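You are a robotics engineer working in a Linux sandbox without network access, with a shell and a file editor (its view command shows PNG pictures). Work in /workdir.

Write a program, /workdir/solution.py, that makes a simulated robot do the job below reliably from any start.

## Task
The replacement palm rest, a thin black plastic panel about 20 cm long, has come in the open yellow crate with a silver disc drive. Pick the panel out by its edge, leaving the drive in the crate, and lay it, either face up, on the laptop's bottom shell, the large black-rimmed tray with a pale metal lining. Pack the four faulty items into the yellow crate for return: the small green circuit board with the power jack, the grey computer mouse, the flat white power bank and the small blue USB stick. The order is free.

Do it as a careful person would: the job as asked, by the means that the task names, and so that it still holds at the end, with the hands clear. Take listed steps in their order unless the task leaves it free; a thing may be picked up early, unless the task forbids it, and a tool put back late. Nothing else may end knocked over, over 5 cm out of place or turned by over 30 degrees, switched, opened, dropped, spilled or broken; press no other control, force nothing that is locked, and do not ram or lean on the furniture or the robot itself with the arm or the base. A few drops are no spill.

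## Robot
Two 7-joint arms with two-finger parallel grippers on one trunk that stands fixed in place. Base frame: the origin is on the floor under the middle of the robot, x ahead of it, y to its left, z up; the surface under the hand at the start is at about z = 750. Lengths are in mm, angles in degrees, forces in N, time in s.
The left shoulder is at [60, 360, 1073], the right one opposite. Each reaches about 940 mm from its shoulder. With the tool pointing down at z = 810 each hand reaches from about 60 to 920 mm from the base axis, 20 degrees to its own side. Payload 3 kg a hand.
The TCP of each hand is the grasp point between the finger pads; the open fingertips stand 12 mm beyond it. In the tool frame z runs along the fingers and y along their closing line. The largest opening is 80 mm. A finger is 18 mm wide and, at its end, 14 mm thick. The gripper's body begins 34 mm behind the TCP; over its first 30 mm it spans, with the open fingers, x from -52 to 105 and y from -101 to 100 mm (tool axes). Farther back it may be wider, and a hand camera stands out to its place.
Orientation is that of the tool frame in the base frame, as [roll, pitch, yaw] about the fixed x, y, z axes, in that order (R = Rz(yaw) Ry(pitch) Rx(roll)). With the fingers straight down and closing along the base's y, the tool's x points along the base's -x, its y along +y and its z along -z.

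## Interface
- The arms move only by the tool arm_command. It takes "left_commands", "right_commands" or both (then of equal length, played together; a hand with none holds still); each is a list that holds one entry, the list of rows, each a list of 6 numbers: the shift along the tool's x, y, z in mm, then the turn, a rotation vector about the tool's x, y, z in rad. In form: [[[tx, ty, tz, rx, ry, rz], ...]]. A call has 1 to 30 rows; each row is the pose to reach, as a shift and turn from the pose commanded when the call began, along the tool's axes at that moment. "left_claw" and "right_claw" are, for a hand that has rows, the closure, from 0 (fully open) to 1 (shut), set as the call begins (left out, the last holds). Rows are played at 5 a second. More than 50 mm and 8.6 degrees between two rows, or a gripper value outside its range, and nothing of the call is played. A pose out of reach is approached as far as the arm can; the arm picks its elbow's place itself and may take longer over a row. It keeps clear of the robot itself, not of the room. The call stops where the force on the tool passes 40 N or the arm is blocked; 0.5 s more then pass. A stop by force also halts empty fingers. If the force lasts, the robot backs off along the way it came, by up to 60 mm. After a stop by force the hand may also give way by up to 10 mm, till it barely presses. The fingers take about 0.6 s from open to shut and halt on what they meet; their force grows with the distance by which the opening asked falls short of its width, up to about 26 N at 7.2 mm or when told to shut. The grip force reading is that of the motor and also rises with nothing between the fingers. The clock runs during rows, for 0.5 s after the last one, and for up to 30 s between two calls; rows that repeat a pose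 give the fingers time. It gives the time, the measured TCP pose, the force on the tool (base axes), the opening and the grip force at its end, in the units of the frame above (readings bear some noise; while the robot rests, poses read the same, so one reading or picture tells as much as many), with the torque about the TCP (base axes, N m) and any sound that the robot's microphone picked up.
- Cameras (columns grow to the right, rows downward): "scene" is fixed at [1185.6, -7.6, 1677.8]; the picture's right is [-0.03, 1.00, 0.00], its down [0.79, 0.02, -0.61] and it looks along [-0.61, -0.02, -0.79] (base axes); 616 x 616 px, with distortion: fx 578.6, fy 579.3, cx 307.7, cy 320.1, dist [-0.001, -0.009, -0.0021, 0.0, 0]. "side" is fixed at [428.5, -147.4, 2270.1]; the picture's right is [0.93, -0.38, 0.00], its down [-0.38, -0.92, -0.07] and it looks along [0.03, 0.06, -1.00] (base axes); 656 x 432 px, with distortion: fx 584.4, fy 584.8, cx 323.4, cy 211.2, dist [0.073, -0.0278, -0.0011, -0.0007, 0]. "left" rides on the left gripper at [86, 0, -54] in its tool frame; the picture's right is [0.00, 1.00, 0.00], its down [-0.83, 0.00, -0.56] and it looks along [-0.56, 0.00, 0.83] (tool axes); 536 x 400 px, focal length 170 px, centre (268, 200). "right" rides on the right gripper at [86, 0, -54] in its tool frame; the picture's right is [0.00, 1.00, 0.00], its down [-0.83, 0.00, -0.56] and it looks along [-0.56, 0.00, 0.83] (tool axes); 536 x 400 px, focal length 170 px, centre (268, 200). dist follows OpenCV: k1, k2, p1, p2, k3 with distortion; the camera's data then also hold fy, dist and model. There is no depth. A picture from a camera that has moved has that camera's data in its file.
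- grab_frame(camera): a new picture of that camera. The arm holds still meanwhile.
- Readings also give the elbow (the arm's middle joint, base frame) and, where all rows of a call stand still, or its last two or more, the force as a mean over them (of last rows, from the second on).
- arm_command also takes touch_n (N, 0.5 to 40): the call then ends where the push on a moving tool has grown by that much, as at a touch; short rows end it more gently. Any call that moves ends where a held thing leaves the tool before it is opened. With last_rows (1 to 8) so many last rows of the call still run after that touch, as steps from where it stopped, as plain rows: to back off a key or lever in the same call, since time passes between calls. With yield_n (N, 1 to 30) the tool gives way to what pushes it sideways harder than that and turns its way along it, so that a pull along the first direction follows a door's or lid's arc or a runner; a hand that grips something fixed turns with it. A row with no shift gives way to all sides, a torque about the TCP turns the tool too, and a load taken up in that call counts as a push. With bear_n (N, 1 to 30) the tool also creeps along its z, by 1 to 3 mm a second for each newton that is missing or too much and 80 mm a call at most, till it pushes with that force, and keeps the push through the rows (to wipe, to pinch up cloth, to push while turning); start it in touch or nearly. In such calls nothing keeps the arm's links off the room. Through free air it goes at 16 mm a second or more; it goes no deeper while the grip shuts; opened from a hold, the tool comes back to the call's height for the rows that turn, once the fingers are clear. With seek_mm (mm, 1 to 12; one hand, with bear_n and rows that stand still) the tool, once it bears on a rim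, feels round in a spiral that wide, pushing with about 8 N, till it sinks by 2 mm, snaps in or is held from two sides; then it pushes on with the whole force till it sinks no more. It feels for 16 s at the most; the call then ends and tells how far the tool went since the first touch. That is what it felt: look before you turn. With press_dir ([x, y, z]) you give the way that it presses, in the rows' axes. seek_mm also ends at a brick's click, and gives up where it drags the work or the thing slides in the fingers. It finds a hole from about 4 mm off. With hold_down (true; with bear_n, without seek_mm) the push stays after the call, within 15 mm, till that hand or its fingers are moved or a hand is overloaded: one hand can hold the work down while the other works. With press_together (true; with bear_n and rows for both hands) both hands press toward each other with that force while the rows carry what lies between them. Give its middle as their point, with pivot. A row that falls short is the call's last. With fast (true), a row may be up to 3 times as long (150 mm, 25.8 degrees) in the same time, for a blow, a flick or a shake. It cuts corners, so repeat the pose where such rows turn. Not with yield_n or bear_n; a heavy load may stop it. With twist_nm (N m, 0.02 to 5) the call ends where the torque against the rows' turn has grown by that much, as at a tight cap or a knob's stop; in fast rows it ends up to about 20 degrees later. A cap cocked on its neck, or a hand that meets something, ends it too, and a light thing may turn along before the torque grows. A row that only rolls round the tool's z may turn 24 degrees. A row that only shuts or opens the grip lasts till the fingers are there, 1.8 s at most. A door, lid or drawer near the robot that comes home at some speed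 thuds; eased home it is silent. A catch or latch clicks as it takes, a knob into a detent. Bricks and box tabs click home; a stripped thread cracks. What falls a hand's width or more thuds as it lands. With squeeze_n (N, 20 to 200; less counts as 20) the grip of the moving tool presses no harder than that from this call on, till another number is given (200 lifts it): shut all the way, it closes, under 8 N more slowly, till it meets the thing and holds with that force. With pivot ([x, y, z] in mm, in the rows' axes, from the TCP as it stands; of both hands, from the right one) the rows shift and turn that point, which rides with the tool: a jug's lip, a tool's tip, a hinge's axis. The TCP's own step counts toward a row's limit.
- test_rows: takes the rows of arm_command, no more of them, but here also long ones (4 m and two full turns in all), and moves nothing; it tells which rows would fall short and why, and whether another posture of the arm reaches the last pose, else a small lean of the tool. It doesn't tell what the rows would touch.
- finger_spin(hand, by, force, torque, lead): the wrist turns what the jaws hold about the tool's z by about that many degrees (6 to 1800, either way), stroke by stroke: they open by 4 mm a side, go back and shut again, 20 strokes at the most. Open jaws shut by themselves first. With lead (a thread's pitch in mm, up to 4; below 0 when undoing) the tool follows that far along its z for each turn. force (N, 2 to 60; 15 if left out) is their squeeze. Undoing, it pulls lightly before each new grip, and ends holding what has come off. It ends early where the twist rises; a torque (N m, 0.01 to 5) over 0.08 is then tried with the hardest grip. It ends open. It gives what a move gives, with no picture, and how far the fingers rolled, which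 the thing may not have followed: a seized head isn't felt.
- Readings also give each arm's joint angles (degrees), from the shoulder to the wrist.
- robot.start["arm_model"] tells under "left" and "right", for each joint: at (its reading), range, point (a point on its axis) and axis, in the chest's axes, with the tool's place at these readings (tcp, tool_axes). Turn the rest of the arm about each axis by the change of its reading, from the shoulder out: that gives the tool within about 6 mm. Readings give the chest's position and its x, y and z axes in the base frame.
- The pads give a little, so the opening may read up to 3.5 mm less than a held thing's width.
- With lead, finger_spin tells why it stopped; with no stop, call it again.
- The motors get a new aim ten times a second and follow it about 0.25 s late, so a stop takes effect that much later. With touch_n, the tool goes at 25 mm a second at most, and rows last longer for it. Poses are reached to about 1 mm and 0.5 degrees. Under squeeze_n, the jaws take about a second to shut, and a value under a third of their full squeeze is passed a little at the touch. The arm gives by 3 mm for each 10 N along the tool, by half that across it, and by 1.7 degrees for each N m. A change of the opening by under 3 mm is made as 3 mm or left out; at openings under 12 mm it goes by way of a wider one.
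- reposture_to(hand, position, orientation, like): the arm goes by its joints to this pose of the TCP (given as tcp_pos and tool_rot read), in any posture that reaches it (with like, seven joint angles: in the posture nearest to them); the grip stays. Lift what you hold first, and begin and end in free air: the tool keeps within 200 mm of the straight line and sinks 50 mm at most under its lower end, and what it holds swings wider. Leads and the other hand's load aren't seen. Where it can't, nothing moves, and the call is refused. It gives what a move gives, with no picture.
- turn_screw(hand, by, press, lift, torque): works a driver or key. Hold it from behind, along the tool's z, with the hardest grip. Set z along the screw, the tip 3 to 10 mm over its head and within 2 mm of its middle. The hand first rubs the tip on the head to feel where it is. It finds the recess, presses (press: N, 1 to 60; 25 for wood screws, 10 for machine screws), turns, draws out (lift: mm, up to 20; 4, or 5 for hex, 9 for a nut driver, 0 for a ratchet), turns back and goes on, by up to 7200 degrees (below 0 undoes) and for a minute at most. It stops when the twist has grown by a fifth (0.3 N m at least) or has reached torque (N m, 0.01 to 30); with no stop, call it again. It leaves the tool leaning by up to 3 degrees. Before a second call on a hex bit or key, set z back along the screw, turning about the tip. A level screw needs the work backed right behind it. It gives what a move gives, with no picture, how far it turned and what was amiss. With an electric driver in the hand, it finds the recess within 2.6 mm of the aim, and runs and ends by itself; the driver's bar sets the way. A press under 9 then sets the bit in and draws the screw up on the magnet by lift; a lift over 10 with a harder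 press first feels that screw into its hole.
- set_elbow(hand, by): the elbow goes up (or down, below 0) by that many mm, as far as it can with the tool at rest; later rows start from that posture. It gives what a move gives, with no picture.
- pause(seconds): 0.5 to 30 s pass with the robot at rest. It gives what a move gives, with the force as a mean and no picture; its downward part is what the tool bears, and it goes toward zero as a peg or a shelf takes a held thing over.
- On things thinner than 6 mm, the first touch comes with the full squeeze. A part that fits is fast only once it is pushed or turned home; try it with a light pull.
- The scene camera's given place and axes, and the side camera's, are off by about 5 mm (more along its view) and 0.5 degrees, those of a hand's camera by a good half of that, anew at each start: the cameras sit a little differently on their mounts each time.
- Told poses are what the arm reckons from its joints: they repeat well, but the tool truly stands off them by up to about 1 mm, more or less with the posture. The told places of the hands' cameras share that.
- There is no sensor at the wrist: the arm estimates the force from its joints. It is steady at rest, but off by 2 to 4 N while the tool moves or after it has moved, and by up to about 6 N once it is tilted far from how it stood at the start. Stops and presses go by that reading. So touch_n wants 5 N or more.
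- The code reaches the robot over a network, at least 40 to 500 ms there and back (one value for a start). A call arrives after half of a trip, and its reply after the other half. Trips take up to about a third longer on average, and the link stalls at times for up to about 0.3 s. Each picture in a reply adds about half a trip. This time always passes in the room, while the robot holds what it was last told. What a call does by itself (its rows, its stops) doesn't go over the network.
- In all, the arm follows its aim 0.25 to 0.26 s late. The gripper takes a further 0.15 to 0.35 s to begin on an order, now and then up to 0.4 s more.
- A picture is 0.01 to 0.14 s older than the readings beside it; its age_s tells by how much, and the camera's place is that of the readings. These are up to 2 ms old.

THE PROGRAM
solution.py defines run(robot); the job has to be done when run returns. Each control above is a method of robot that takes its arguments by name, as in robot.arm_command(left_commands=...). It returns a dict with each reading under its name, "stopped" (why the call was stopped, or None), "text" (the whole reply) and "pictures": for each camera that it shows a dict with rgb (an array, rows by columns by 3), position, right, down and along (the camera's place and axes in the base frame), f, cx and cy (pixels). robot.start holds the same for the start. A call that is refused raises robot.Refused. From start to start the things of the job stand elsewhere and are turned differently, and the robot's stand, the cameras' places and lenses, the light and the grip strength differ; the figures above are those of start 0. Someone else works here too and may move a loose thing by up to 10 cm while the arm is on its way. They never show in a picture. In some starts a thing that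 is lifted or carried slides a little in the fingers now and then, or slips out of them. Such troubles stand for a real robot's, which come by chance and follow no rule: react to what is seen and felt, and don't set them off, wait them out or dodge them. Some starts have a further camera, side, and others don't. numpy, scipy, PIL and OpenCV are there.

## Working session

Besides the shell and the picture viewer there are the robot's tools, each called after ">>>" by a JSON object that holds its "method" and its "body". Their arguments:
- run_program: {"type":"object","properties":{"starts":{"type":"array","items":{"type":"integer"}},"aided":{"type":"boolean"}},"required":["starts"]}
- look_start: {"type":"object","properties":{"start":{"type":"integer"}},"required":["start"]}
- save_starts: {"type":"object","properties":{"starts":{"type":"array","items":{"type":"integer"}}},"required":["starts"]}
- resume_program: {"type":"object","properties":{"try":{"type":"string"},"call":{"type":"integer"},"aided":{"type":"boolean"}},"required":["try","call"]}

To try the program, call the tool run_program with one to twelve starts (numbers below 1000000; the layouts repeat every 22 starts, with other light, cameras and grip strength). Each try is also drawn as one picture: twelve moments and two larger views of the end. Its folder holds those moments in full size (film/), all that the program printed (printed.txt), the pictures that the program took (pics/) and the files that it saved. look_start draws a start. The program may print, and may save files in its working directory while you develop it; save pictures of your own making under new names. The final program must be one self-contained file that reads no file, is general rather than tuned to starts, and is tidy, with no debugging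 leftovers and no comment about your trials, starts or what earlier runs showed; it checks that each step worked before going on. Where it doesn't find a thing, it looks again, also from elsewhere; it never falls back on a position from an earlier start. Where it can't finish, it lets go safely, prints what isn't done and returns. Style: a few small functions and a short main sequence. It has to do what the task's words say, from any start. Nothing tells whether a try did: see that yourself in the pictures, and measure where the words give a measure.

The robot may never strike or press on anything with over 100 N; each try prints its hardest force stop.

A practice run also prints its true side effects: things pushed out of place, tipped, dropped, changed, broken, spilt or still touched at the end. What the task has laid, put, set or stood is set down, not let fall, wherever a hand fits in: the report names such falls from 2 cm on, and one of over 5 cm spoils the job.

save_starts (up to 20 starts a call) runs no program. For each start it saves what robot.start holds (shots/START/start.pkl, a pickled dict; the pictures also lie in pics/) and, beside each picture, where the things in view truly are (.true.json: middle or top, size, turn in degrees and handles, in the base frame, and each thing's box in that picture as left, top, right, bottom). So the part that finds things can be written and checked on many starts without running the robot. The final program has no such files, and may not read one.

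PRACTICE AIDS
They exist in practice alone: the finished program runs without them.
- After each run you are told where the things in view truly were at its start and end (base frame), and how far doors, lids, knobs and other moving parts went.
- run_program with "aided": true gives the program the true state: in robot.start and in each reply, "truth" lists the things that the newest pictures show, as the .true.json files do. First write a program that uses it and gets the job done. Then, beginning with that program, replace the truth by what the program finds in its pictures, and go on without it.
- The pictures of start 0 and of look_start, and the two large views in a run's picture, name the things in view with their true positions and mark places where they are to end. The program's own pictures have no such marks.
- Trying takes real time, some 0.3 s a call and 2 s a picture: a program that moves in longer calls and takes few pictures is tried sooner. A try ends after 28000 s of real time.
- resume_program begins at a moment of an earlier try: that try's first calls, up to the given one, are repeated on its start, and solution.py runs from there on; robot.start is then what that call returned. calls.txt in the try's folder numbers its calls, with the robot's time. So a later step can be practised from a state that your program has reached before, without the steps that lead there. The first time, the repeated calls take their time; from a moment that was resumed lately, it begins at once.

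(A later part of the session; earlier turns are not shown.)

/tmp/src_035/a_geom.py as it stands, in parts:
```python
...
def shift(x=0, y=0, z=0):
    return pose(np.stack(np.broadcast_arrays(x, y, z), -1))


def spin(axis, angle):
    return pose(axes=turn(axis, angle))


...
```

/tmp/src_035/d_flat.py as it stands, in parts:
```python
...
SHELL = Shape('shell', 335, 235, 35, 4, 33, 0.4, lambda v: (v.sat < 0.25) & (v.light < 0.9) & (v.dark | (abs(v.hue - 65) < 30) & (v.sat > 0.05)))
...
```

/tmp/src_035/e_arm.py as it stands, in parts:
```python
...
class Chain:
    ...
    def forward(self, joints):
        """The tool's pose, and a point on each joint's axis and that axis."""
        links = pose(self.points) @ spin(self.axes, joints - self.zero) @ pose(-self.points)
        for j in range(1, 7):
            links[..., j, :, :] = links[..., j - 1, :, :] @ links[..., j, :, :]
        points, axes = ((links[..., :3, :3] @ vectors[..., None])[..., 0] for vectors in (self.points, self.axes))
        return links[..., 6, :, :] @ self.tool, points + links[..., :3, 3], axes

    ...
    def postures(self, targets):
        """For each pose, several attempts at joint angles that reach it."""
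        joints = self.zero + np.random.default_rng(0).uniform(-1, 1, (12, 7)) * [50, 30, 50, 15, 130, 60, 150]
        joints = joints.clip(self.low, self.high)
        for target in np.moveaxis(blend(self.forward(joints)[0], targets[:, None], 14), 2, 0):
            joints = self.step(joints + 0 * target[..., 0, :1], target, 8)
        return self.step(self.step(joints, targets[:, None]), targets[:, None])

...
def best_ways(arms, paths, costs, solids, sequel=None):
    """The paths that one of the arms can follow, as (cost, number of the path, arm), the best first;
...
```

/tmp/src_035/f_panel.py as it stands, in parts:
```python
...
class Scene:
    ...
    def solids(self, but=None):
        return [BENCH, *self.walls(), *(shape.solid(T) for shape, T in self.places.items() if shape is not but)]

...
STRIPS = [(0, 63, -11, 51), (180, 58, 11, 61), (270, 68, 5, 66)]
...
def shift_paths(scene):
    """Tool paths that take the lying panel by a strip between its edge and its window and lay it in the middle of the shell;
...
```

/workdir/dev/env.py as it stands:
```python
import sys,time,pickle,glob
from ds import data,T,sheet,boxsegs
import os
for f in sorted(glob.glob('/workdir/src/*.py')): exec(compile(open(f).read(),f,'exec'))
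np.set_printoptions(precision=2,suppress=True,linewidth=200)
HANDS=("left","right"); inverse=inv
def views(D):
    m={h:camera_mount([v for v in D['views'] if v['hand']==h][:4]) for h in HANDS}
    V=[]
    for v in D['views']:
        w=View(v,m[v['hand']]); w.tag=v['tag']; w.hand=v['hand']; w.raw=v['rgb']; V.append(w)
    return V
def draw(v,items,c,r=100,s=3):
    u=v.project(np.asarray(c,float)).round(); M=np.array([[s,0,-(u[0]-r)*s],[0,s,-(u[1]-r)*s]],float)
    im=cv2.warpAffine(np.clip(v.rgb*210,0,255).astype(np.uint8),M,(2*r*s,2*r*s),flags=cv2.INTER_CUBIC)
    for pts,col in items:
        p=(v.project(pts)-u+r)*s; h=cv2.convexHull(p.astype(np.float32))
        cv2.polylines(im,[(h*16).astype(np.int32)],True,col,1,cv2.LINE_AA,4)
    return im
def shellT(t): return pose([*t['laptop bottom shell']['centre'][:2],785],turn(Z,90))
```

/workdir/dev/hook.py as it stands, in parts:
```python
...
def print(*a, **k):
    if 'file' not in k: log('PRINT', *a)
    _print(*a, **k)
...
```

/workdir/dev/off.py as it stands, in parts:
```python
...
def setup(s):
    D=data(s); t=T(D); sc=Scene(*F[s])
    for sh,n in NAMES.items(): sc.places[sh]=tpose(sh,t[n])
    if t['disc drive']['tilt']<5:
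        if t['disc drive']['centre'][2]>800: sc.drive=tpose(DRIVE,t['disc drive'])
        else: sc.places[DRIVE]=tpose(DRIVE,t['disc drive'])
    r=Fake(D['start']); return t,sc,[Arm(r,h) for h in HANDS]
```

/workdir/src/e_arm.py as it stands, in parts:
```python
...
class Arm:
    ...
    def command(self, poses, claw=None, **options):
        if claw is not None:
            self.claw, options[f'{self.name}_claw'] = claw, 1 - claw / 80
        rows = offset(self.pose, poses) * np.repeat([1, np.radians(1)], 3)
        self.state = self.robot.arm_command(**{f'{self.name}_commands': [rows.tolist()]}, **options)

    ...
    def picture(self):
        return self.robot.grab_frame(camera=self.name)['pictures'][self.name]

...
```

View /workdir/v/ends037.png

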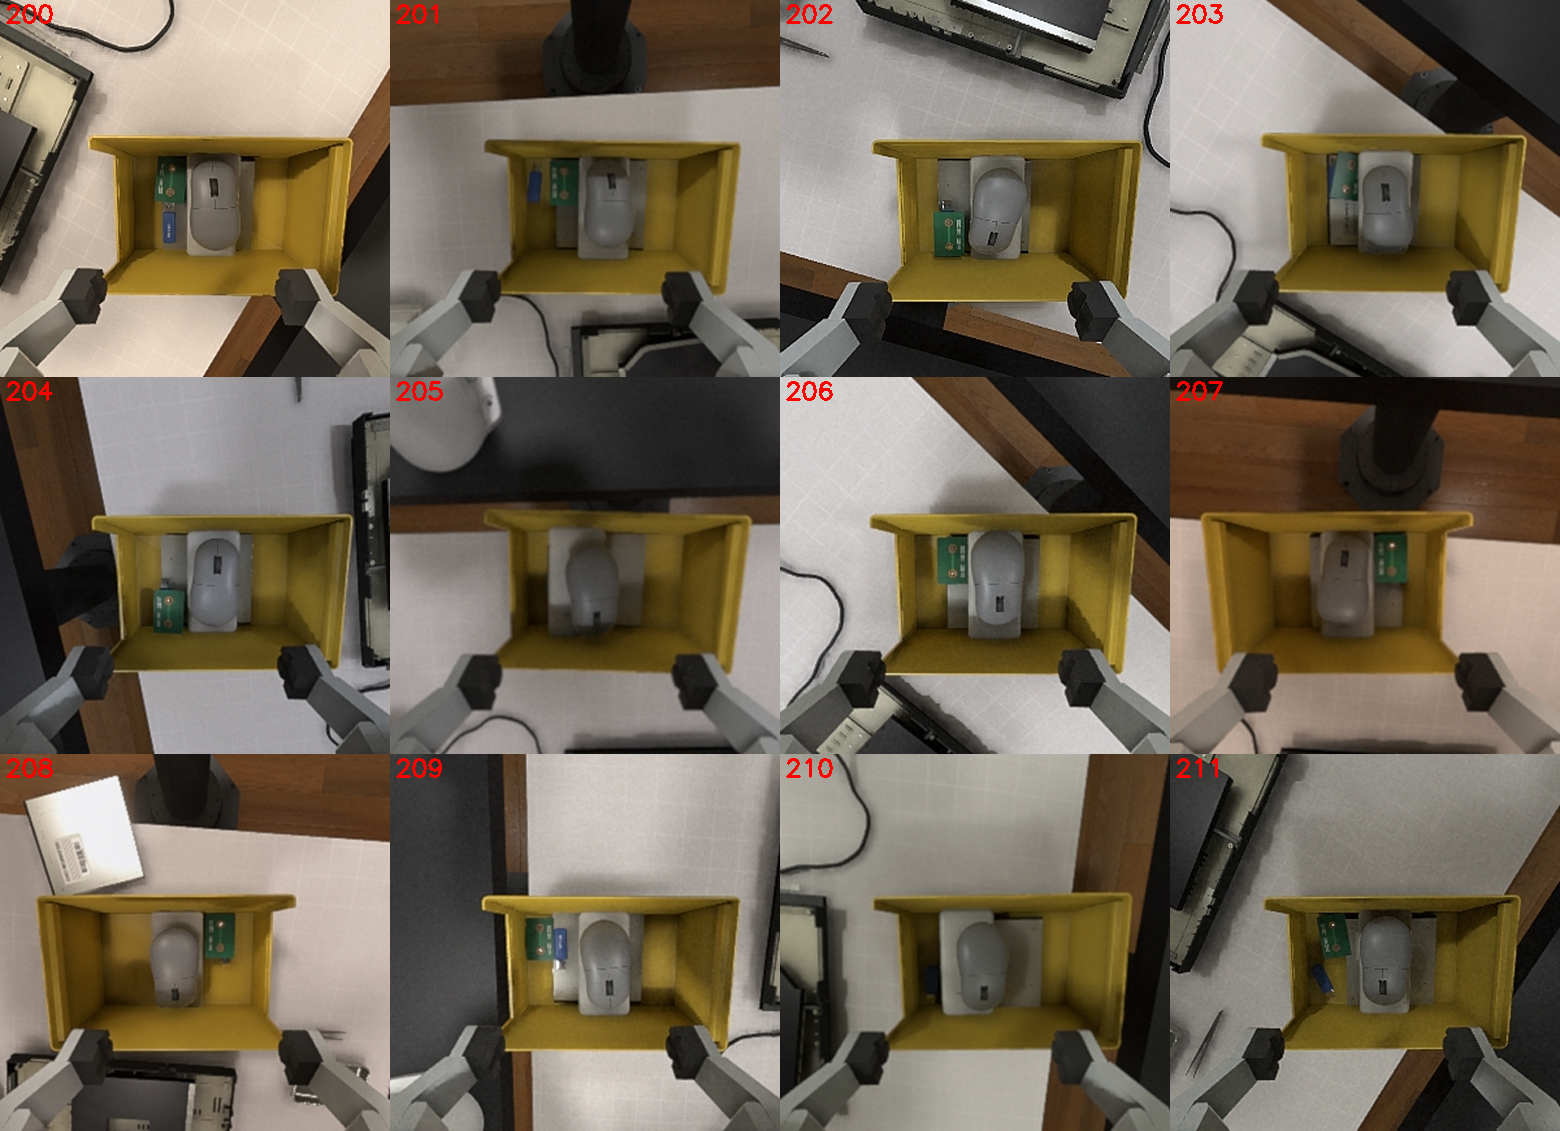

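>>> {"method": "run_program", "body": {"starts": [212,213,214,215,216,217,218,219,220,221]}}

```text
start 212: the program ran to its end; ended at 373 s after 161 calls; force stops 0; side effects: none; picture: runs/040_start212/film.png
truly, at the start (base frame, mm): palm rest middle [410.0, 0.0, 881.0], turned 180.0 degrees; laptop bottom shell middle [781.0, 33.0, 775.0], turned 90.0 degrees; power bank middle [448.0, 549.0, 757.0], turned 44.0 degrees; parts bin middle [446.0, -38.0, 812.0], turned 124.0 degrees; power jack board middle [536.0, 293.0, 757.0], turned -14.0 degrees; computer mouse middle [380.0, -364.0, 769.0], turned -21.0 degrees; usb stick middle [461.0, 204.0, 754.0], turned 92.0 degrees; tweezers leg middle [602.0, 303.0, 754.0], turned to -0.0 degrees (shut 0.0, open 6.0); tweezers middle [608.0, 306.0, 754.0], turned 90.0 degrees; steel parts dish middle [680.0, 350.0, 759.0], turned 86.0 degrees; disc drive tray middle [402.0, -19.0, 889.0], slid to 0.0 (shut 0.0, open 95.0); disc drive middle [406.0, -8.0, 890.0], turned -173.0 degrees; small plastic cup middle [650.0, 530.0, 772.0], turned 90.0 degrees; soldering iron cord middle [782.0, -227.0, 777.0]; foam swab middle [668.0, 584.0, 753.0], turned 1.0 degrees; soldering iron plug middle [665.0, -420.0, 807.0], turned 90.0 degrees
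truly, at the end (base frame, mm): palm rest middle [804.0, 31.0, 782.0], turned 92.0 degrees; laptop bottom shell middle [781.0, 33.0, 775.0], turned 90.0 degrees; power bank middle [448.0, -42.0, 782.0], turned 33.0 degrees; parts bin middle [449.0, -42.0, 812.0], turned 123.0 degrees; power jack board middle [474.0, 18.0, 783.0], turned -59.0 degrees; computer mouse middle [451.0, -44.0, 810.0], turned -148.0 degrees; usb stick middle [477.0, 20.0, 771.0], turned 123.0 degrees
truly, parts that move: tweezers leg turns from 0 (shut) to 6 (open) degrees: -0 at the start, -0 to -0 on the way, -0 at the end; disc drive tray slides from 0 (shut) to 95 (open) mm: 0 at the start, 0 to 0 on the way, 0 at the end; bit case lid turns from 0 (shut) to 180 (open) degrees: 180 at the start, 180 to 180 on the way, 180 at the end; bench socket switch turns from -14 (shut) to 14 (open) degrees: -14 at the start, -14 to -14 on the way, -14 at the end; disc drive eject button slides from 0 (shut) to 2 (open) mm: -0 at the start, -0 to -0 on the way, -0 at the end; fan rotor turns from 0 (shut) to 360 (open) degrees: 0 at the start, 0 to 0 on the way, 0 at the end; multimeter dial turns from 0 (shut) to 120 (open) degrees: 0 at the start, 0 to 0 on the way, 0 at the end
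Setback: the circuit board has moved

start 213: the program ran to its end; ended at 466 s after 206 calls; force stops 0; side effects: none; picture: runs/040_start213/film.png
truly, at the start (base frame, mm): palm rest middle [332.0, -98.0, 832.0], turned 179.0 degrees; laptop bottom shell middle [731.0, -67.0, 775.0], turned 90.0 degrees; power bank middle [334.0, 444.0, 757.0], turned -39.0 degrees; parts bin middle [435.0, -191.0, 812.0], turned 179.0 degrees; power jack board middle [356.0, 270.0, 757.0], turned 132.0 degrees; computer mouse middle [442.0, -394.0, 769.0], turned -55.0 degrees; usb stick middle [478.0, 86.0, 754.0], turned -5.0 degrees; soldering iron cord middle [732.0, -327.0, 777.0]; disc drive middle [309.0, -109.0, 809.0], turned 179.0 degrees; soldering iron plug middle [615.0, -520.0, 807.0], turned 90.0 degrees; disc drive tray middle [307.0, -119.0, 804.0], slid to 0.0 (shut 0.0, open 95.0); steel parts dish middle [630.0, 250.0, 759.0], turned 86.0 degrees; small plastic cup middle [600.0, 430.0, 772.0], turned 90.0 degrees; laptop display middle [746.0, -81.0, 758.0], turned 90.0 degrees; display hinge rail middle [791.0, -265.0, 754.0], turned 177.0 degrees; tweezers leg middle [552.0, 203.0, 754.0], turned to -0.0 degrees (shut 0.0, open 6.0)
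truly, at the end (base frame, mm): palm rest middle [729.0, -83.0, 786.0], turned -90.0 degrees; laptop bottom shell middle [731.0, -67.0, 775.0], turned 90.0 degrees; power bank middle [438.0, -146.0, 780.0], turned -92.0 degrees; parts bin middle [436.0, -191.0, 812.0], turned 179.0 degrees; power jack board middle [464.0, -136.0, 765.0], turned 164.0 degrees; computer mouse middle [426.0, -213.0, 773.0], turned 85.0 degrees; usb stick middle [478.0, -115.0, 758.0], turned -11.0 degrees
truly, parts that move: disc drive tray slides from 0 (shut) to 95 (open) mm: 0 at the start, 0 to 0 on the way, 0 at the end; tweezers leg turns from 0 (shut) to 6 (open) degrees: -0 at the start, -0 to -0 on the way, -0 at the end; multimeter dial turns from 0 (shut) to 120 (open) degrees: 0 at the start, 0 to 0 on the way, 0 at the end; bit case lid turns from 0 (shut) to 180 (open) degrees: 180 at the start, 180 to 180 on the way, 180 at the end; bench socket switch turns from -14 (shut) to 14 (open) degrees: -14 at the start, -14 to -14 on the way, -14 at the end; fan rotor turns from 0 (shut) to 360 (open) degrees: 0 at the start, 0 to 0 on the way, 0 at the end; disc drive eject button slides from 0 (shut) to 2 (open) mm: -0 at the start, -0 to -0 on the way, -0 at the end
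The drive is not seen lying in the crate; it is left where it is.
Setback: the USB stick has moved

start 214: the program ran to its end; ended at 480 s after 191 calls; force stops 0; side effects: none; picture: runs/040_start214/film.png
truly, at the start (base frame, mm): palm rest middle [395.0, -44.0, 832.0], turned -167.0 degrees; laptop bottom shell middle [781.0, -17.0, 775.0], turned 90.0 degrees; power bank middle [360.0, 326.0, 758.0], turned 168.0 degrees; parts bin middle [490.0, 7.0, 812.0], turned 13.0 degrees; power jack board middle [339.0, 133.0, 757.0], turned 98.0 degrees; computer mouse middle [543.0, -450.0, 769.0], turned -105.0 degrees; usb stick middle [464.0, 383.0, 754.0], turned 28.0 degrees; tweezers leg middle [602.0, 253.0, 754.0], turned to -0.0 degrees (shut 0.0, open 6.0); tweezers middle [608.0, 256.0, 754.0], turned 90.0 degrees; disc drive middle [359.0, -56.0, 804.0], turned -167.0 degrees; disc drive tray middle [359.0, -67.0, 800.0], slid to 0.0 (shut 0.0, open 95.0); soldering iron cord middle [782.0, -277.0, 777.0]; steel parts dish middle [680.0, 300.0, 759.0], turned 86.0 degrees; soldering iron plug middle [665.0, -470.0, 807.0], turned 90.0 degrees; small plastic cup middle [650.0, 480.0, 772.0], turned 90.0 degrees
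truly, at the end (base frame, mm): palm rest middle [781.0, -30.0, 786.0], turned -90.0 degrees; laptop bottom shell middle [781.0, -17.0, 775.0], turned 90.0 degrees; power bank middle [499.0, 8.0, 772.0], turned 104.0 degrees; parts bin middle [499.0, 9.0, 812.0], turned 14.0 degrees; power jack board middle [547.0, -42.0, 770.0], turned -166.0 degrees; computer mouse middle [499.0, 9.0, 799.0], turned -74.0 degrees; usb stick middle [549.0, -47.0, 758.0], turned 14.0 degrees
truly, parts that move: tweezers leg turns from 0 (shut) to 6 (open) degrees: -0 at the start, -0 to -0 on the way, -0 at the end; disc drive tray slides from 0 (shut) to 95 (open) mm: 0 at the start, 0 to 0 on the way, 0 at the end; bit case lid turns from 0 (shut) to 180 (open) degrees: 180 at the start, 180 to 180 on the way, 180 at the end; bench socket switch turns from -14 (shut) to 14 (open) degrees: -14 at the start, -14 to -14 on the way, -14 at the end; fan rotor turns from 0 (shut) to 360 (open) degrees: 0 at the start, 0 to 0 on the way, 0 at the end; multimeter dial turns from 0 (shut) to 120 (open) degrees: 0 at the start, 0 to 0 on the way, 0 at the end; disc drive eject button slides from 0 (shut) to 2 (open) mm: -0 at the start, -0 to -0 on the way, -0 at the end
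The drive is not seen lying in the crate; it is left where it is.

start 215: the program ran to its end; ended at 337 s after 143 calls; force stops 0; side effects: none; picture: runs/040_start215/film.png
truly, at the start (base frame, mm): palm rest middle [360.0, -100.0, 881.0], turned -180.0 degrees; laptop bottom shell middle [731.0, -67.0, 775.0], turned 90.0 degrees; power bank middle [421.0, 464.0, 757.0], turned 20.0 degrees; parts bin middle [381.0, -57.0, 812.0], turned 26.0 degrees; power jack board middle [416.0, 149.0, 757.0], turned 172.0 degrees; computer mouse middle [357.0, -383.0, 769.0], turned -110.0 degrees; usb stick middle [323.0, 130.0, 754.0], turned 40.0 degrees; disc drive middle [356.0, -108.0, 890.0], turned -173.0 degrees; disc drive tray middle [352.0, -119.0, 889.0], slid to 0.0 (shut 0.0, open 95.0); tweezers leg middle [552.0, 203.0, 754.0], turned to -0.0 degrees (shut 0.0, open 6.0); tweezers middle [558.0, 206.0, 754.0], turned 90.0 degrees; steel parts dish middle [630.0, 250.0, 759.0], turned 86.0 degrees; soldering iron cord middle [732.0, -327.0, 777.0]; small plastic cup middle [600.0, 430.0, 772.0], turned 90.0 degrees; soldering iron plug middle [615.0, -520.0, 807.0], turned 90.0 degrees; modem card middle [778.0, 215.0, 754.0], turned 78.0 degrees
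truly, at the end (base frame, mm): palm rest middle [740.0, -81.0, 783.0], turned -100.0 degrees; laptop bottom shell middle [731.0, -67.0, 775.0], turned 90.0 degrees; power bank middle [374.0, -61.0, 782.0], turned -65.0 degrees; parts bin middle [375.0, -61.0, 812.0], turned 25.0 degrees; power jack board middle [369.0, -135.0, 783.0], turned -152.0 degrees; computer mouse middle [380.0, -60.0, 808.0], turned -62.0 degrees; usb stick middle [381.0, -123.0, 771.0], turned 26.0 degrees
truly, parts that move: disc drive tray slides from 0 (shut) to 95 (open) mm: 0 at the start, 0 to 0 on the way, 0 at the end; tweezers leg turns from 0 (shut) to 6 (open) degrees: -0 at the start, -0 to -0 on the way, -0 at the end; multimeter dial turns from 0 (shut) to 120 (open) degrees: 0 at the start, 0 to 0 on the way, 0 at the end; bit case lid turns from 0 (shut) to 180 (open) degrees: 180 at the start, 180 to 180 on the way, 180 at the end; bench socket switch turns from -14 (shut) to 14 (open) degrees: -14 at the start, -14 to -14 on the way, -14 at the end; fan rotor turns from 0 (shut) to 360 (open) degrees: 0 at the start, 0 to 0 on the way, 0 at the end

start 216: the program ran to its end; ended at 501 s after 196 calls; force stops 0; side effects: none; picture: runs/040_start216/film.png
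truly, at the start (base frame, mm): palm rest middle [410.0, -50.0, 881.0], turned 180.0 degrees; laptop bottom shell middle [781.0, -17.0, 775.0], turned 90.0 degrees; power bank middle [541.0, 380.0, 758.0], turned -89.0 degrees; parts bin middle [475.0, -33.0, 812.0], turned 62.0 degrees; power jack board middle [360.0, 170.0, 757.0], turned 66.0 degrees; computer mouse middle [472.0, -254.0, 769.0], turned -68.0 degrees; usb stick middle [459.0, 185.0, 754.0], turned -81.0 degrees; disc drive middle [406.0, -58.0, 890.0], turned -173.0 degrees; disc drive tray middle [402.0, -69.0, 889.0], slid to 0.0 (shut 0.0, open 95.0); steel parts dish middle [680.0, 300.0, 759.0], turned 86.0 degrees; tweezers leg middle [602.0, 253.0, 754.0], turned to -0.0 degrees (shut 0.0, open 6.0); tweezers middle [608.0, 256.0, 754.0], turned 90.0 degrees; small plastic cup middle [650.0, 480.0, 772.0], turned 90.0 degrees; modem card middle [828.0, 265.0, 754.0], turned 78.0 degrees; laptop speaker middle [833.0, 224.0, 756.0], turned 105.0 degrees; bit case lid middle [865.0, 247.0, 753.0], turned to 180.0 degrees (shut 0.0, open 180.0)
truly, at the end (base frame, mm): palm rest middle [776.0, 5.0, 785.0], turned 178.0 degrees; laptop bottom shell middle [781.0, -17.0, 775.0], turned 90.0 degrees; power bank middle [481.0, -24.0, 790.0], turned 153.0 degrees; parts bin middle [480.0, -23.0, 812.0], turned 63.0 degrees; power jack board middle [507.0, -79.0, 774.0], turned 65.0 degrees; computer mouse middle [483.0, -26.0, 828.0], turned -176.0 degrees; usb stick middle [533.0, -24.0, 771.0], turned -118.0 degrees
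truly, parts that move: disc drive tray slides from 0 (shut) to 95 (open) mm: 0 at the start, 0 to 0 on the way, 0 at the end; tweezers leg turns from 0 (shut) to 6 (open) degrees: -0 at the start, -0 to -0 on the way, -0 at the end; bit case lid turns from 0 (shut) to 180 (open) degrees: 180 at the start, 180 to 180 on the way, 180 at the end; bench socket switch turns from -14 (shut) to 14 (open) degrees: -14 at the start, -14 to -14 on the way, -14 at the end; fan rotor turns from 0 (shut) to 360 (open) degrees: 0 at the start, 0 to 0 on the way, 0 at the end
Setback: the left arm was stopped: stopped in row 4 (left hand): the held thing left the tool; the commanded pose is now the measured one
Setback: the right arm was stopped: stopped in row 12 (right hand): the held thing left the tool; the commanded pose is now the measured one
Setback: the mouse has moved

start 217: the program ran to its end; ended at 733 s after 294 calls; force stops 0; side effects: power bank was let fall 2 cm into its place; picture: runs/040_start217/film.png
truly, at the start (base frame, mm): palm rest middle [499.0, -14.0, 834.0], turned 171.0 degrees; laptop bottom shell middle [881.0, 33.0, 775.0], turned 90.0 degrees; power bank middle [552.0, 419.0, 758.0], turned 74.0 degrees; parts bin middle [597.0, -26.0, 812.0], turned -9.0 degrees; power jack board middle [471.0, 266.0, 757.0], turned -43.0 degrees; computer mouse middle [580.0, -432.0, 769.0], turned 68.0 degrees; usb stick middle [608.0, 219.0, 754.0], turned -31.0 degrees; disc drive middle [477.0, -29.0, 811.0], turned 171.0 degrees; disc drive tray middle [475.0, -39.0, 806.0], slid to 0.0 (shut 0.0, open 95.0); tweezers leg middle [702.0, 303.0, 754.0], turned to -0.0 degrees (shut 0.0, open 6.0); tweezers middle [708.0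, 306.0, 754.0], turned 90.0 degrees; steel parts dish middle [780.0, 350.0, 759.0], turned 86.0 degrees
truly, at the end (base frame, mm): palm rest middle [908.0, 103.0, 790.0], turned -133.0 degrees; laptop bottom shell middle [880.0, 34.0, 775.0], turned 90.0 degrees; power bank middle [598.0, -67.0, 777.0], turned -99.0 degrees; parts bin middle [604.0, -27.0, 812.0], turned -9.0 degrees; power jack board middle [595.0, -106.0, 767.0], turned 12.0 degrees; computer mouse middle [621.0, -7.0, 773.0], turned 85.0 degrees; usb stick middle [574.0, -103.0, 758.0], turned 174.0 degrees
truly, parts that move: disc drive tray slides from 0 (shut) to 95 (open) mm: 0 at the start, 0 to 0 on the way, 0 at the end; tweezers leg turns from 0 (shut) to 6 (open) degrees: -0 at the start, -0 to -0 on the way, -0 at the end; fan rotor turns from 0 (shut) to 360 (open) degrees: 0 at the start, 0 to 0 on the way, 0 at the end; bit case lid turns from 0 (shut) to 180 (open) degrees: 180 at the start, 180 to 180 on the way, 180 at the end; multimeter dial turns from 0 (shut) to 120 (open) degrees: 0 at the start, 0 to 0 on the way, 0 at the end; bench socket switch turns from -14 (shut) to 14 (open) degrees: -14 at the start, -14 to -14 on the way, -14 at the end; disc drive eject button slides from 0 (shut) to 2 (open) mm: -0 at the start, -0 to -0 on the way, -0 at the end; board holder jaw slides from 0 (shut) to 60 (open) mm: -0 at the start, -0 to -0 on the way, -0 at the end
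Setback: the left arm was stopped: stopped in row 15 (left hand): the held thing left the tool; the commanded pose is now the measured one
Setback: no arm can get there
Setback: no arm can get there
Setback: no arm can get there
Setback: no arm can get there
Setback: no arm can get there
Setback: no arm can get there
Setback: no arm can get there
Not done: laying the panel on the shell.
The drive is not seen lying in the crate; it is left where it is.
Setback: the USB stick has moved
Setback: the mouse is not seen in the crate

start 218: the program ran to its end; ended at 333 s after 141 calls; force stops 0; side effects: none; picture: runs/040_start218/film.png
truly, at the start (base frame, mm): palm rest middle [410.0, -50.0, 881.0], turned -180.0 degrees; laptop bottom shell middle [781.0, -17.0, 775.0], turned 90.0 degrees; power bank middle [407.0, 338.0, 758.0], turned 48.0 degrees; parts bin middle [405.0, -120.0, 812.0], turned 2.0 degrees; power jack board middle [439.0, 217.0, 757.0], turned 50.0 degrees; computer mouse middle [506.0, -390.0, 769.0], turned 7.0 degrees; usb stick middle [517.0, 44.0, 754.0], turned 135.0 degrees; soldering iron plug middle [665.0, -470.0, 807.0], turned 90.0 degrees; soldering iron cord middle [782.0, -277.0, 777.0]; tweezers middle [608.0, 256.0, 754.0], turned 90.0 degrees; tweezers leg middle [602.0, 253.0, 754.0], turned to -0.0 degrees (shut 0.0, open 6.0); steel parts dish middle [680.0, 300.0, 759.0], turned 86.0 degrees; disc drive tray middle [402.0, -69.0, 889.0], slid to 0.0 (shut 0.0, open 95.0); disc drive middle [406.0, -58.0, 890.0], turned -173.0 degrees; bench socket switch middle [665.0, -548.0, 789.0], turned to -14.0 degrees (shut -14.0, open 14.0); laptop speaker middle [833.0, 224.0, 756.0], turned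 105.0 degrees
truly, at the end (base frame, mm): palm rest middle [784.0, -27.0, 786.0], turned -87.0 degrees; laptop bottom shell middle [781.0, -17.0, 775.0], turned 90.0 degrees; power bank middle [398.0, -120.0, 782.0], turned 90.0 degrees; parts bin middle [398.0, -121.0, 812.0], turned 0.0 degrees; power jack board middle [424.0, -173.0, 774.0], turned 2.0 degrees; computer mouse middle [388.0, -115.0, 808.0], turned 88.0 degrees; usb stick middle [359.0, -184.0, 771.0], turned 175.0 degrees
truly, parts that move: tweezers leg turns from 0 (shut) to 6 (open) degrees: -0 at the start, -0 to -0 on the way, -0 at the end; disc drive tray slides from 0 (shut) to 95 (open) mm: 0 at the start, 0 to 0 on the way, 0 at the end; bench socket switch turns from -14 (shut) to 14 (open) degrees: -14 at the start, -14 to -14 on the way, -14 at the end; bit case lid turns from 0 (shut) to 180 (open) degrees: 180 at the start, 180 to 180 on the way, 180 at the end; fan rotor turns from 0 (shut) to 360 (open) degrees: 0 at the start, 0 to 0 on the way, 0 at the end

start 219: the program ran to its end; ended at 368 s after 157 calls; force stops 0; side effects: none; picture: runs/040_start219/film.png
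truly, at the start (base frame, mm): palm rest middle [360.0, -100.0, 881.0], turned -180.0 degrees; laptop bottom shell middle [731.0, -67.0, 775.0], turned 90.0 degrees; power bank middle [397.0, 459.0, 757.0], turned -165.0 degrees; parts bin middle [412.0, -129.0, 812.0], turned -88.0 degrees; power jack board middle [376.0, 294.0, 757.0], turned -54.0 degrees; computer mouse middle [374.0, -367.0, 769.0], turned 31.0 degrees; usb stick middle [505.0, 129.0, 754.0], turned 48.0 degrees; disc drive middle [356.0, -108.0, 890.0], turned -173.0 degrees; disc drive tray middle [352.0, -119.0, 889.0], slid to 0.0 (shut 0.0, open 95.0); tweezers leg middle [552.0, 203.0, 754.0], turned to -0.0 degrees (shut 0.0, open 6.0); tweezers middle [558.0, 206.0, 754.0], turned 90.0 degrees; soldering iron cord middle [732.0, -327.0, 777.0]; steel parts dish middle [630.0, 250.0, 759.0], turned 86.0 degrees; soldering iron plug middle [615.0, -520.0, 807.0], turned 90.0 degrees; laptop display middle [746.0, -81.0, 758.0], turned 90.0 degrees; display hinge rail middle [791.0, -265.0, 754.0], turned 177.0 degrees
truly, at the end (base frame, mm): palm rest middle [733.0, -86.0, 786.0], turned -178.0 degrees; laptop bottom shell middle [731.0, -67.0, 775.0], turned 90.0 degrees; power bank middle [413.0, -131.0, 783.0], turned -178.0 degrees; parts bin middle [412.0, -131.0, 812.0], turned -88.0 degrees; power jack board middle [356.0, -99.0, 783.0], turned -87.0 degrees; computer mouse middle [414.0, -131.0, 810.0], turned 2.0 degrees; usb stick middle [353.0, -94.0, 771.0], turned 92.0 degrees
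truly, parts that move: disc drive tray slides from 0 (shut) to 95 (open) mm: 0 at the start, 0 to 0 on the way, 0 at the end; tweezers leg turns from 0 (shut) to 6 (open) degrees: -0 at the start, -0 to -0 on the way, -0 at the end; multimeter dial turns from 0 (shut) to 120 (open) degrees: 0 at the start, 0 to 0 on the way, 0 at the end; bit case lid turns from 0 (shut) to 180 (open) degrees: 180 at the start, 180 to 180 on the way, 180 at the end; bench socket switch turns from -14 (shut) to 14 (open) degrees: -14 at the start, -14 to -14 on the way, -14 at the end; fan rotor turns from 0 (shut) to 360 (open) degrees: 0 at the start, 0 to 0 on the way, 0 at the end
Setback: the circuit board has moved

start 220: the program ran to its end; ended at 386 s after 166 calls; force stops 0; side effects: none; picture: runs/040_start220/film.png
truly, at the start (base frame, mm): palm rest middle [460.0, -50.0, 881.0], turned 180.0 degrees; laptop bottom shell middle [831.0, -17.0, 775.0], turned 90.0 degrees; power bank middle [554.0, 332.0, 758.0], turned -73.0 degrees; parts bin middle [524.0, -16.0, 812.0], turned -130.0 degrees; power jack board middle [392.0, 188.0, 757.0], turned 86.0 degrees; computer mouse middle [456.0, -447.0, 769.0], turned -24.0 degrees; usb stick middle [561.0, 195.0, 754.0], turned 17.0 degrees; disc drive tray middle [452.0, -69.0, 889.0], slid to 0.0 (shut 0.0, open 95.0); disc drive middle [456.0, -58.0, 890.0], turned -173.0 degrees; tweezers middle [658.0, 256.0, 754.0], turned 90.0 degrees; tweezers leg middle [652.0, 253.0, 754.0], turned to -0.0 degrees (shut 0.0, open 6.0); steel parts dish middle [730.0, 300.0, 759.0], turned 86.0 degrees
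truly, at the end (base frame, mm): palm rest middle [856.0, -19.0, 793.0], turned -87.0 degrees; laptop bottom shell middle [831.0, -17.0, 775.0], turned 90.0 degrees; power bank middle [532.0, -12.0, 782.0], turned 140.0 degrees; parts bin middle [530.0, -11.0, 812.0], turned -130.0 degrees; power jack board middle [470.0, -3.0, 774.0], turned 52.0 degrees; computer mouse middle [531.0, -11.0, 809.0], turned -39.0 degrees; usb stick middle [506.0, 61.0, 771.0], turned 43.0 degrees
truly, parts that move: disc drive tray slides from 0 (shut) to 95 (open) mm: 0 at the start, 0 to 0 on the way, 0 at the end; tweezers leg turns from 0 (shut) to 6 (open) degrees: -0 at the start, -0 to -0 on the way, -0 at the end; bit case lid turns from 0 (shut) to 180 (open) degrees: 180 at the start, 180 to 180 on the way, 180 at the end; disc drive eject button slides from 0 (shut) to 2 (open) mm: -0 at the start, -0 to -0 on the way, -0 at the end; bench socket switch turns from -14 (shut) to 14 (open) degrees: -14 at the start, -14 to -14 on the way, -14 at the end; fan rotor turns from 0 (shut) to 360 (open) degrees: 0 at the start, 0 to 0 on the way, 0 at the end
Setback: the USB stick has moved

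start 221: the program ran to its end; ended at 453 s after 193 calls; force stops 0; side effects: none; picture: runs/040_start221/film.png
truly, at the start (base frame, mm): palm rest middle [361.0, 10.0, 836.0], turned -170.0 degrees; laptop bottom shell middle [731.0, 33.0, 775.0], turned 90.0 degrees; power bank middle [332.0, 395.0, 758.0], turned 156.0 degrees; parts bin middle [400.0, -102.0, 812.0], turned -71.0 degrees; power jack board middle [350.0, 308.0, 757.0], turned 49.0 degrees; computer mouse middle [328.0, -458.0, 769.0], turned -91.0 degrees; usb stick middle [434.0, 271.0, 754.0], turned -21.0 degrees; tweezers leg middle [552.0, 303.0, 754.0], turned to -0.0 degrees (shut 0.0, open 6.0); tweezers middle [558.0, 306.0, 754.0], turned 90.0 degrees; steel parts dish middle [630.0, 350.0, 759.0], turned 86.0 degrees; small plastic cup middle [600.0, 530.0, 772.0], turned 90.0 degrees; disc drive middle [328.0, 157.0, 756.0], turned -163.0 degrees; disc drive tray middle [326.0, 146.0, 755.0], slid to 0.0 (shut 0.0, open 95.0); modem card middle [778.0, 315.0, 754.0], turned 78.0 degrees; foam swab middle [618.0, 584.0, 753.0], turned 1.0 degrees; laptop speaker middle [783.0, 274.0, 756.0], turned 105.0 degrees
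truly, at the end (base frame, mm): palm rest middle [729.0, 70.0, 784.0], turned -180.0 degrees; laptop bottom shell middle [731.0, 33.0, 775.0], turned 90.0 degrees; power bank middle [398.0, -106.0, 779.0], turned -161.0 degrees; parts bin middle [399.0, -106.0, 812.0], turned -71.0 degrees; power jack board middle [371.0, -103.0, 762.0], turned 17.0 degrees; computer mouse middle [400.0, -107.0, 806.0], turned -159.0 degrees; usb stick middle [329.0, -104.0, 758.0], turned -61.0 degrees
truly, parts that move: tweezers leg turns from 0 (shut) to 6 (open) degrees: -0 at the start, -0 to -0 on the way, -0 at the end; disc drive tray slides from 0 (shut) to 95 (open) mm: 0 at the start, 0 to 0 on the way, -0 at the end; bit case lid turns from 0 (shut) to 180 (open) degrees: 180 at the start, 180 to 180 on the way, 180 at the end; fan rotor turns from 0 (shut) to 360 (open) degrees: 0 at the start, 0 to 0 on the way, 0 at the end; bench socket switch turns from -14 (shut) to 14 (open) degrees: -14 at the start, -14 to -14 on the way, -14 at the end; disc drive eject button slides from 0 (shut) to 2 (open) mm: -0 at the start, -0 to -0 on the way, -0 at the end; hinge leaf turns from 0 (shut) to 175 (open) degrees: -0 at the start, -0 to -0 on the way, -0 at the end; multimeter dial turns from 0 (shut) to 120 (open) degrees: 0 at the start, 0 to 0 on the way, 0 at the end
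The drive is not seen lying in the crate; it is left where it is.
Setback: the left arm was stopped: stopped in row 9 (left hand): the held thing left the tool; the commanded pose is now the measured one
Setback: the power bank had to be drawn into the open first
```

```bash
cd /workdir; sed -n 66,125p runs/040_start217/calls.txt | tr '\n' ';' | sed 's/arm_command/a/g; s/grab_frame/PIC/g'; echo; ls runs/040_start217/pics | grep png | tr '\n' ' '
```

```text
66 152.5 s PIC;67 155.5 s a;68 155.9 s PIC;69 162.5 s a;70 162.8 s PIC;71 165.4 s a;72 169.7 s a;73 175.1 s a;74 175.5 s PIC;75 202.2 s a;76 206.4 s a;77 210.7 s a;78 213.4 s a;79 215.4 s a;80 218.7 s a;81 221.2 s a;82 225.3 s a;83 226.8 s a;84 231.1 s a;85 232.2 s a;86 234.9 s a;87 237.6 s a;88 238.0 s PIC;89 241.8 s a;90 242.2 s PIC;91 245.6 s a;92 245.9 s PIC;93 249.2 s a;94 249.7 s PIC;95 253.4 s a;96 253.8 s PIC;97 257.0 s a;98 257.4 s PIC;99 260.6 s a;100 261.0 s PIC;101 264.4 s a;102 264.8 s PIC;103 268.1 s a;104 268.5 s PIC;105 271.7 s a;106 272.1 s PIC;107 275.6 s a;108 276.0 s PIC;109 279.4 s a;110 279.8 s PIC;111 283.2 s a;112 283.6 s PIC;113 286.9 s a;114 287.4 s PIC;115 291.1 s a;116 291.5 s PIC;117 295.4 s a;118 295.8 s PIC;119 298.6 s a;120 299.0 s PIC;121 301.6 s a;122 302.1 s PIC;123 305.6 s a;124 306.0 s PIC;125 308.1 s a;
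000_left.png 000_right.png 000_scene.png 000_side.png 005_left.png 007_left.png 011_left.png 016_right.png 019_right.png 022_right.png 025_right.png 028_right.png 031_right.png 036_left.png 040_left.png 043_left.png 046_left.png 051_right.png 071_right.png 075_right.png 077_right.png 082_left.png 086_left.png 088_left.png 091_left.png 096_right.png 114_left.png 116_left.png 118_left.png 120_left.png 123_left.png 125_left.png 127_left.png 129_left.png 132_left.png 134_left.png 136_left.png 138_left.png 141_left.png 143_left.png 145_left.png 147_left.png 150_left.png 152_left.png 154_left.png 156_left.png 158_left.png 160_left.png 166_right.png 170_right.png 172_right.png 174_right.png 176_right.png 182_left.png 189_right.png 193_right.png 196_right.png 199_right.png 203_left.png 206_left.png 213_left.png 221_left.png 224_left.png 231_right.png 236_right.png 244_right.png 249_left.png 256_left.png 261_left.png 269_left.png 274_right.png 278_right.png 282_right.png 289_right.png 293_right.png 296_right.png 299_right.png 301_right.png 305_left.png 310_right.png 314_left.png 318_right.png 323_left.png 327_right.png 329_right.png 333_left.png 335_left.png 338_left.png 
```

View /workdir/runs/040_start217/film.png

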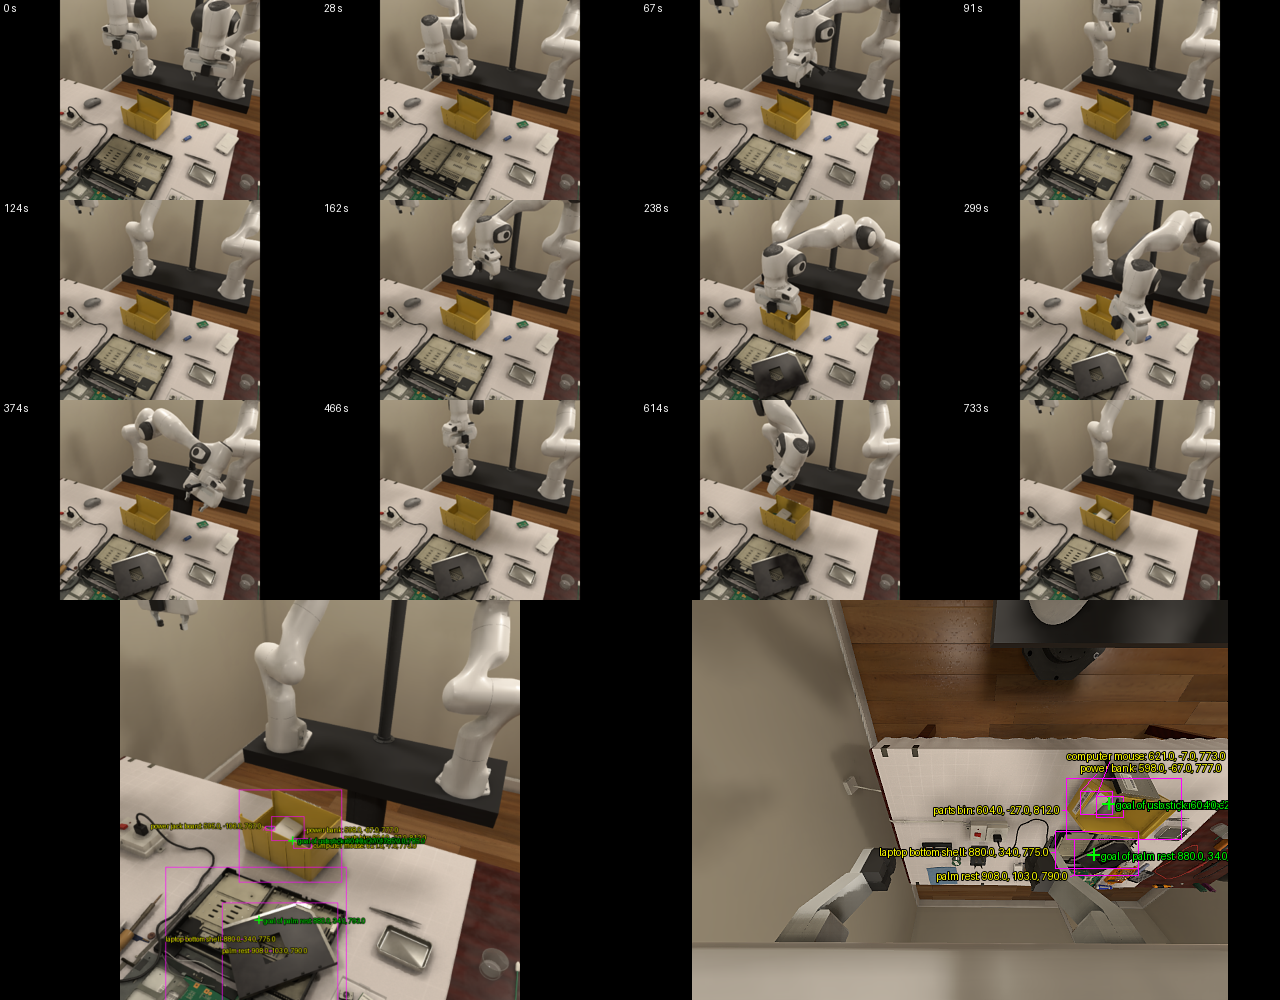

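```bash
cd /workdir/dev; cat off.py; cat > t41.py <<'E'
from off import *
t,sc,arms=setup(63)
print(sc.places[SHELL][:3,3],sc.crate[:3,3])
for flip in (0,180):
  for yaw in (-133,-43,47,137):
    sc.panel=shift(908,103,790)@spin(Z,yaw)@spin(X,flip)@shift(z=-4.5)
    paths,costs,widths=shift_paths(sc); costs=np.array(costs)
    W=best_ways(arms,paths,costs,sc.solids())
    P=np.array(paths); ok=np.isfinite(costs)
    reach=[]
    for k in range(0,37,6):
        r=0
        for arm in arms:
            q=arm.chain.postures(P[ok,k]); good=(abs(arm.chain.forward(q)[0]-P[ok,k][:,None]).max((2,3))<1)&(np.minimum(q-arm.chain.low-[0,0,0,15,0,42,0],arm.chain.high-q).min(2)>8)
            r+=good.any(1).sum()
        reach.append(int(r))
    print(flip,yaw,ok.sum(),len(W),reach)
E
python t41.py
```

```text
from env import *
F=pickle.load(open('/workdir/dev/fits.pkl','rb'))
NAMES={STICK:'usb stick',BOARD:'power jack board',BANK:'power bank',MOUSE:'computer mouse',SHELL:'laptop bottom shell'}
def tpose(sh,o): return shift(*o['centre'][:2],o['foot_top_z'][0] if sh is DRIVE else 750)@spin(Z,o['yaw']+(90. if sh in(BANK,MOUSE) else 0.))
class Fake:
    def __init__(s,start): s.start=start
def setup(s):
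    D=data(s); t=T(D); sc=Scene(*F[s])
    for sh,n in NAMES.items(): sc.places[sh]=tpose(sh,t[n])
    if t['disc drive']['tilt']<5:
        if t['disc drive']['centre'][2]>800: sc.drive=tpose(DRIVE,t['disc drive'])
        else: sc.places[DRIVE]=tpose(DRIVE,t['disc drive'])
    r=Fake(D['start']); return t,sc,[Arm(r,h) for h in HANDS]
[881.  33. 750.] [596.59 -26.35 750.  ]
0 -133 60 0 [16, 16, 16, 16, 19, 14, 10]
0 -43 60 0 [8, 12, 8, 12, 19, 14, 10]
0 47 60 0 [4, 4, 4, 4, 19, 14, 10]
0 137 60 0 [4, 4, 4, 4, 19, 14, 10]
180 -133 60 0 [4, 4, 4, 4, 17, 14, 12]
180 -43 60 0 [4, 4, 4, 4, 17, 14, 12]
180 47 60 0 [10, 16, 12, 16, 17, 14, 12]
180 137 60 0 [12, 16, 12, 16, 17, 14, 12]
```

```bash
cd /workdir/dev; cat > t42.py <<'E'
from off import *
t,sc,arms=setup(63)
for flip,yaw in ((0,-133),(0,47),(180,137),(180,-43)):
    sc.panel=shift(908,103,790)@spin(Z,yaw)@spin(X,flip)@shift(z=-4.5)
    paths,costs,widths=shift_paths(sc); costs=np.array(costs); P=np.array(paths)
    opts=list(itertools.product(STRIPS, (90, 270), (-15, 0, 15, 30, 42), (0, 180)))
    print(flip,yaw)
    for arm in arms:
        G=[]
        for k in range(0,37,6):
            q=arm.chain.postures(P[:,k]); good=(abs(arm.chain.forward(q)[0]-P[:,k][:,None]).max((2,3))<1)
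            m=np.minimum(q-arm.chain.low-[0,0,0,15,0,42,0],arm.chain.high-q).min(2)
            G.append(np.where(good,m,-99).max(1))
        G=np.array(G).T
        for n in np.nonzero((G[:,2]>0))[0]: print('  ',arm.name,opts[n],P[n,12,:3,3].round(),P[n,-1,:3,3].round(),G[n].round(),costs[n].round())
E
python t42.py | head -70
```

```text
0 -133
   left ((0, 63, -11, 51), 90, -15, 0) [855.  67. 800.] [895.  96. 784.] [ 15.  19.  13.  22. -99. -99. -99.] -0.0
   left ((0, 63, -11, 51), 90, -15, 180) [855.  67. 800.] [867. -30. 784.] [ 15.  19.  13.  22. -99. -99. -99.] -0.0
   left ((0, 63, -11, 51), 270, 15, 0) [855.  67. 800.] [895.  96. 784.] [ 13.  16.  10.  17. -99. -99. -99.] -0.0
   left ((0, 63, -11, 51), 270, 15, 180) [855.  67. 800.] [867. -30. 784.] [ 13.  16.  10.  17. -99. -99. -99.] -0.0
   left ((0, 63, -11, 51), 270, 30, 0) [853.  69. 801.] [898.  96. 785.] [ 23.  21.  20.  24. -99. -99. -99.] 2.0
   left ((0, 63, -11, 51), 270, 30, 180) [853.  69. 801.] [864. -30. 785.] [ 23.  21.  20.  24. -99. -99. -99.] 2.0
   left ((0, 63, -11, 51), 270, 42, 0) [851.  70. 801.] [900.  96. 785.] [ 20.  15.  15.  15. -99. -99. -99.] 4.0
   left ((0, 63, -11, 51), 270, 42, 180) [851.  70. 801.] [862. -30. 785.] [ 20.  15.  15.  15.  28.  17. -99.] 4.0
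   left ((270, 68, 5, 66), 90, 15, 0) [853. 143. 800.] [873. 101. 784.] [ 15.  22.  18.  23.  15. -99. -99.] 4.0
   left ((270, 68, 5, 66), 90, 15, 180) [853. 143. 800.] [889. -35. 784.] [ 15.  22.  18.  23. -99. -99. -99.] 4.0
   left ((270, 68, 5, 66), 90, 30, 0) [851. 141. 801.] [870. 101. 785.] [35. 34. 30. 37. 34. 27. 23.] 6.0
   left ((270, 68, 5, 66), 90, 30, 180) [851. 141. 801.] [892. -35. 785.] [ 35.  34.  30.  37. -99. -99. -99.] 6.0
   left ((270, 68, 5, 66), 90, 42, 0) [849. 140. 801.] [868. 101. 785.] [42. 35. 31. 42. 26. 22. 21.] 8.0
   left ((270, 68, 5, 66), 90, 42, 180) [849. 140. 801.] [894. -35. 785.] [ 42.  35.  31.  42. -99. -99. -99.] 8.0
   left ((270, 68, 5, 66), 270, -15, 0) [853. 143. 800.] [873. 101. 784.] [ 16.  22.  18.  23.  16. -99. -99.] 4.0
   left ((270, 68, 5, 66), 270, -15, 180) [853. 143. 800.] [889. -35. 784.] [ 16.  22.  18.  23. -99. -99. -99.] 4.0
0 47
   left ((180, 58, 11, 61), 270, 30, 0) [872.  57. 801.] [876.  91. 785.] [ 20.  16.  14.  20. -99. -99. -99.] 5.0
   left ((180, 58, 11, 61), 270, 30, 180) [872.  57. 801.] [886. -25. 785.] [ 20.  16.  14.  20. -99. -99. -99.] 5.0
   left ((180, 58, 11, 61), 270, 42, 0) [871.  59. 801.] [878.  91. 785.] [ 23.  14.  12.  18. -99. -99. -99.] 7.0
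   left ((180, 58, 11, 61), 270, 42, 180) [871.  59. 801.] [884. -25. 785.] [ 23.  14.  12.  18.  15. -99. -99.] 7.0
180 137
   left ((0, 63, -11, 51), 90, 15, 0) [852. 136. 800.] [867.  96. 784.] [ 10.  19.  15.  21.  21.  15. -99.] -0.0
   left ((0, 63, -11, 51), 90, 15, 180) [852. 136. 800.] [895. -30. 784.] [ 10.  19.  15.  21. -99. -99. -99.] -0.0
   left ((0, 63, -11, 51), 90, 30, 0) [850. 134. 801.] [864.  96. 785.] [33. 33. 29. 35. 35. 27. 24.] 2.0
   left ((0, 63, -11, 51), 90, 30, 180) [850. 134. 801.] [898. -30. 785.] [ 33.  33.  29.  35. -99. -99. -99.] 2.0
   left ((0, 63, -11, 51), 90, 42, 0) [849. 132. 801.] [862.  96. 785.] [40. 34. 30. 40. 26. 22. 21.] 4.0
   left ((0, 63, -11, 51), 90, 42, 180) [849. 132. 801.] [900. -30. 785.] [ 40.  34.  30.  40. -99. -99. -99.] 4.0
   left ((0, 63, -11, 51), 270, -15, 0) [852. 136. 800.] [867.  96. 784.] [ 12.  19.  15.  21.  21.  15. -99.] -0.0
   left ((0, 63, -11, 51), 270, -15, 180) [852. 136. 800.] [895. -30. 784.] [ 12.  19.  15.  21. -99. -99. -99.] -0.0
   left ((270, 68, 5, 66), 270, 30, 0) [854.  61. 801.] [892. 101. 785.] [ 23.  21.  20.  24. -99. -99. -99.] 6.0
   left ((270, 68, 5, 66), 270, 30, 180) [854.  61. 801.] [870. -35. 785.] [ 23.  21.  20.  24. -99. -99. -99.] 6.0
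   left ((270, 68, 5, 66), 270, 42, 0) [852.  62. 801.] [894. 101. 785.] [ 20.  14.  15.  15. -99. -99. -99.] 8.0
   left ((270, 68, 5, 66), 270, 42, 180) [852.  62. 801.] [868. -35. 785.] [ 20.  14.  15.  15.  24. -99. -99.] 8.0
180 -43
   left ((180, 58, 11, 61), 90, 30, 0) [869. 146. 801.] [886.  91. 785.] [23. 23. 18. 26. 34. 24. 21.] 5.0
   left ((180, 58, 11, 61), 90, 30, 180) [869. 146. 801.] [876. -25. 785.] [ 23.  23.  18.  26. -99. -99. -99.] 5.0
   left ((180, 58, 11, 61), 90, 42, 0) [868. 145. 801.] [884.  91. 785.] [33. 29. 25. 34. 27. 22. 19.] 7.0
   left ((180, 58, 11, 61), 90, 42, 180) [868. 145. 801.] [878. -25. 785.] [ 33.  29.  25.  34. -99. -99. -99.] 7.0
```

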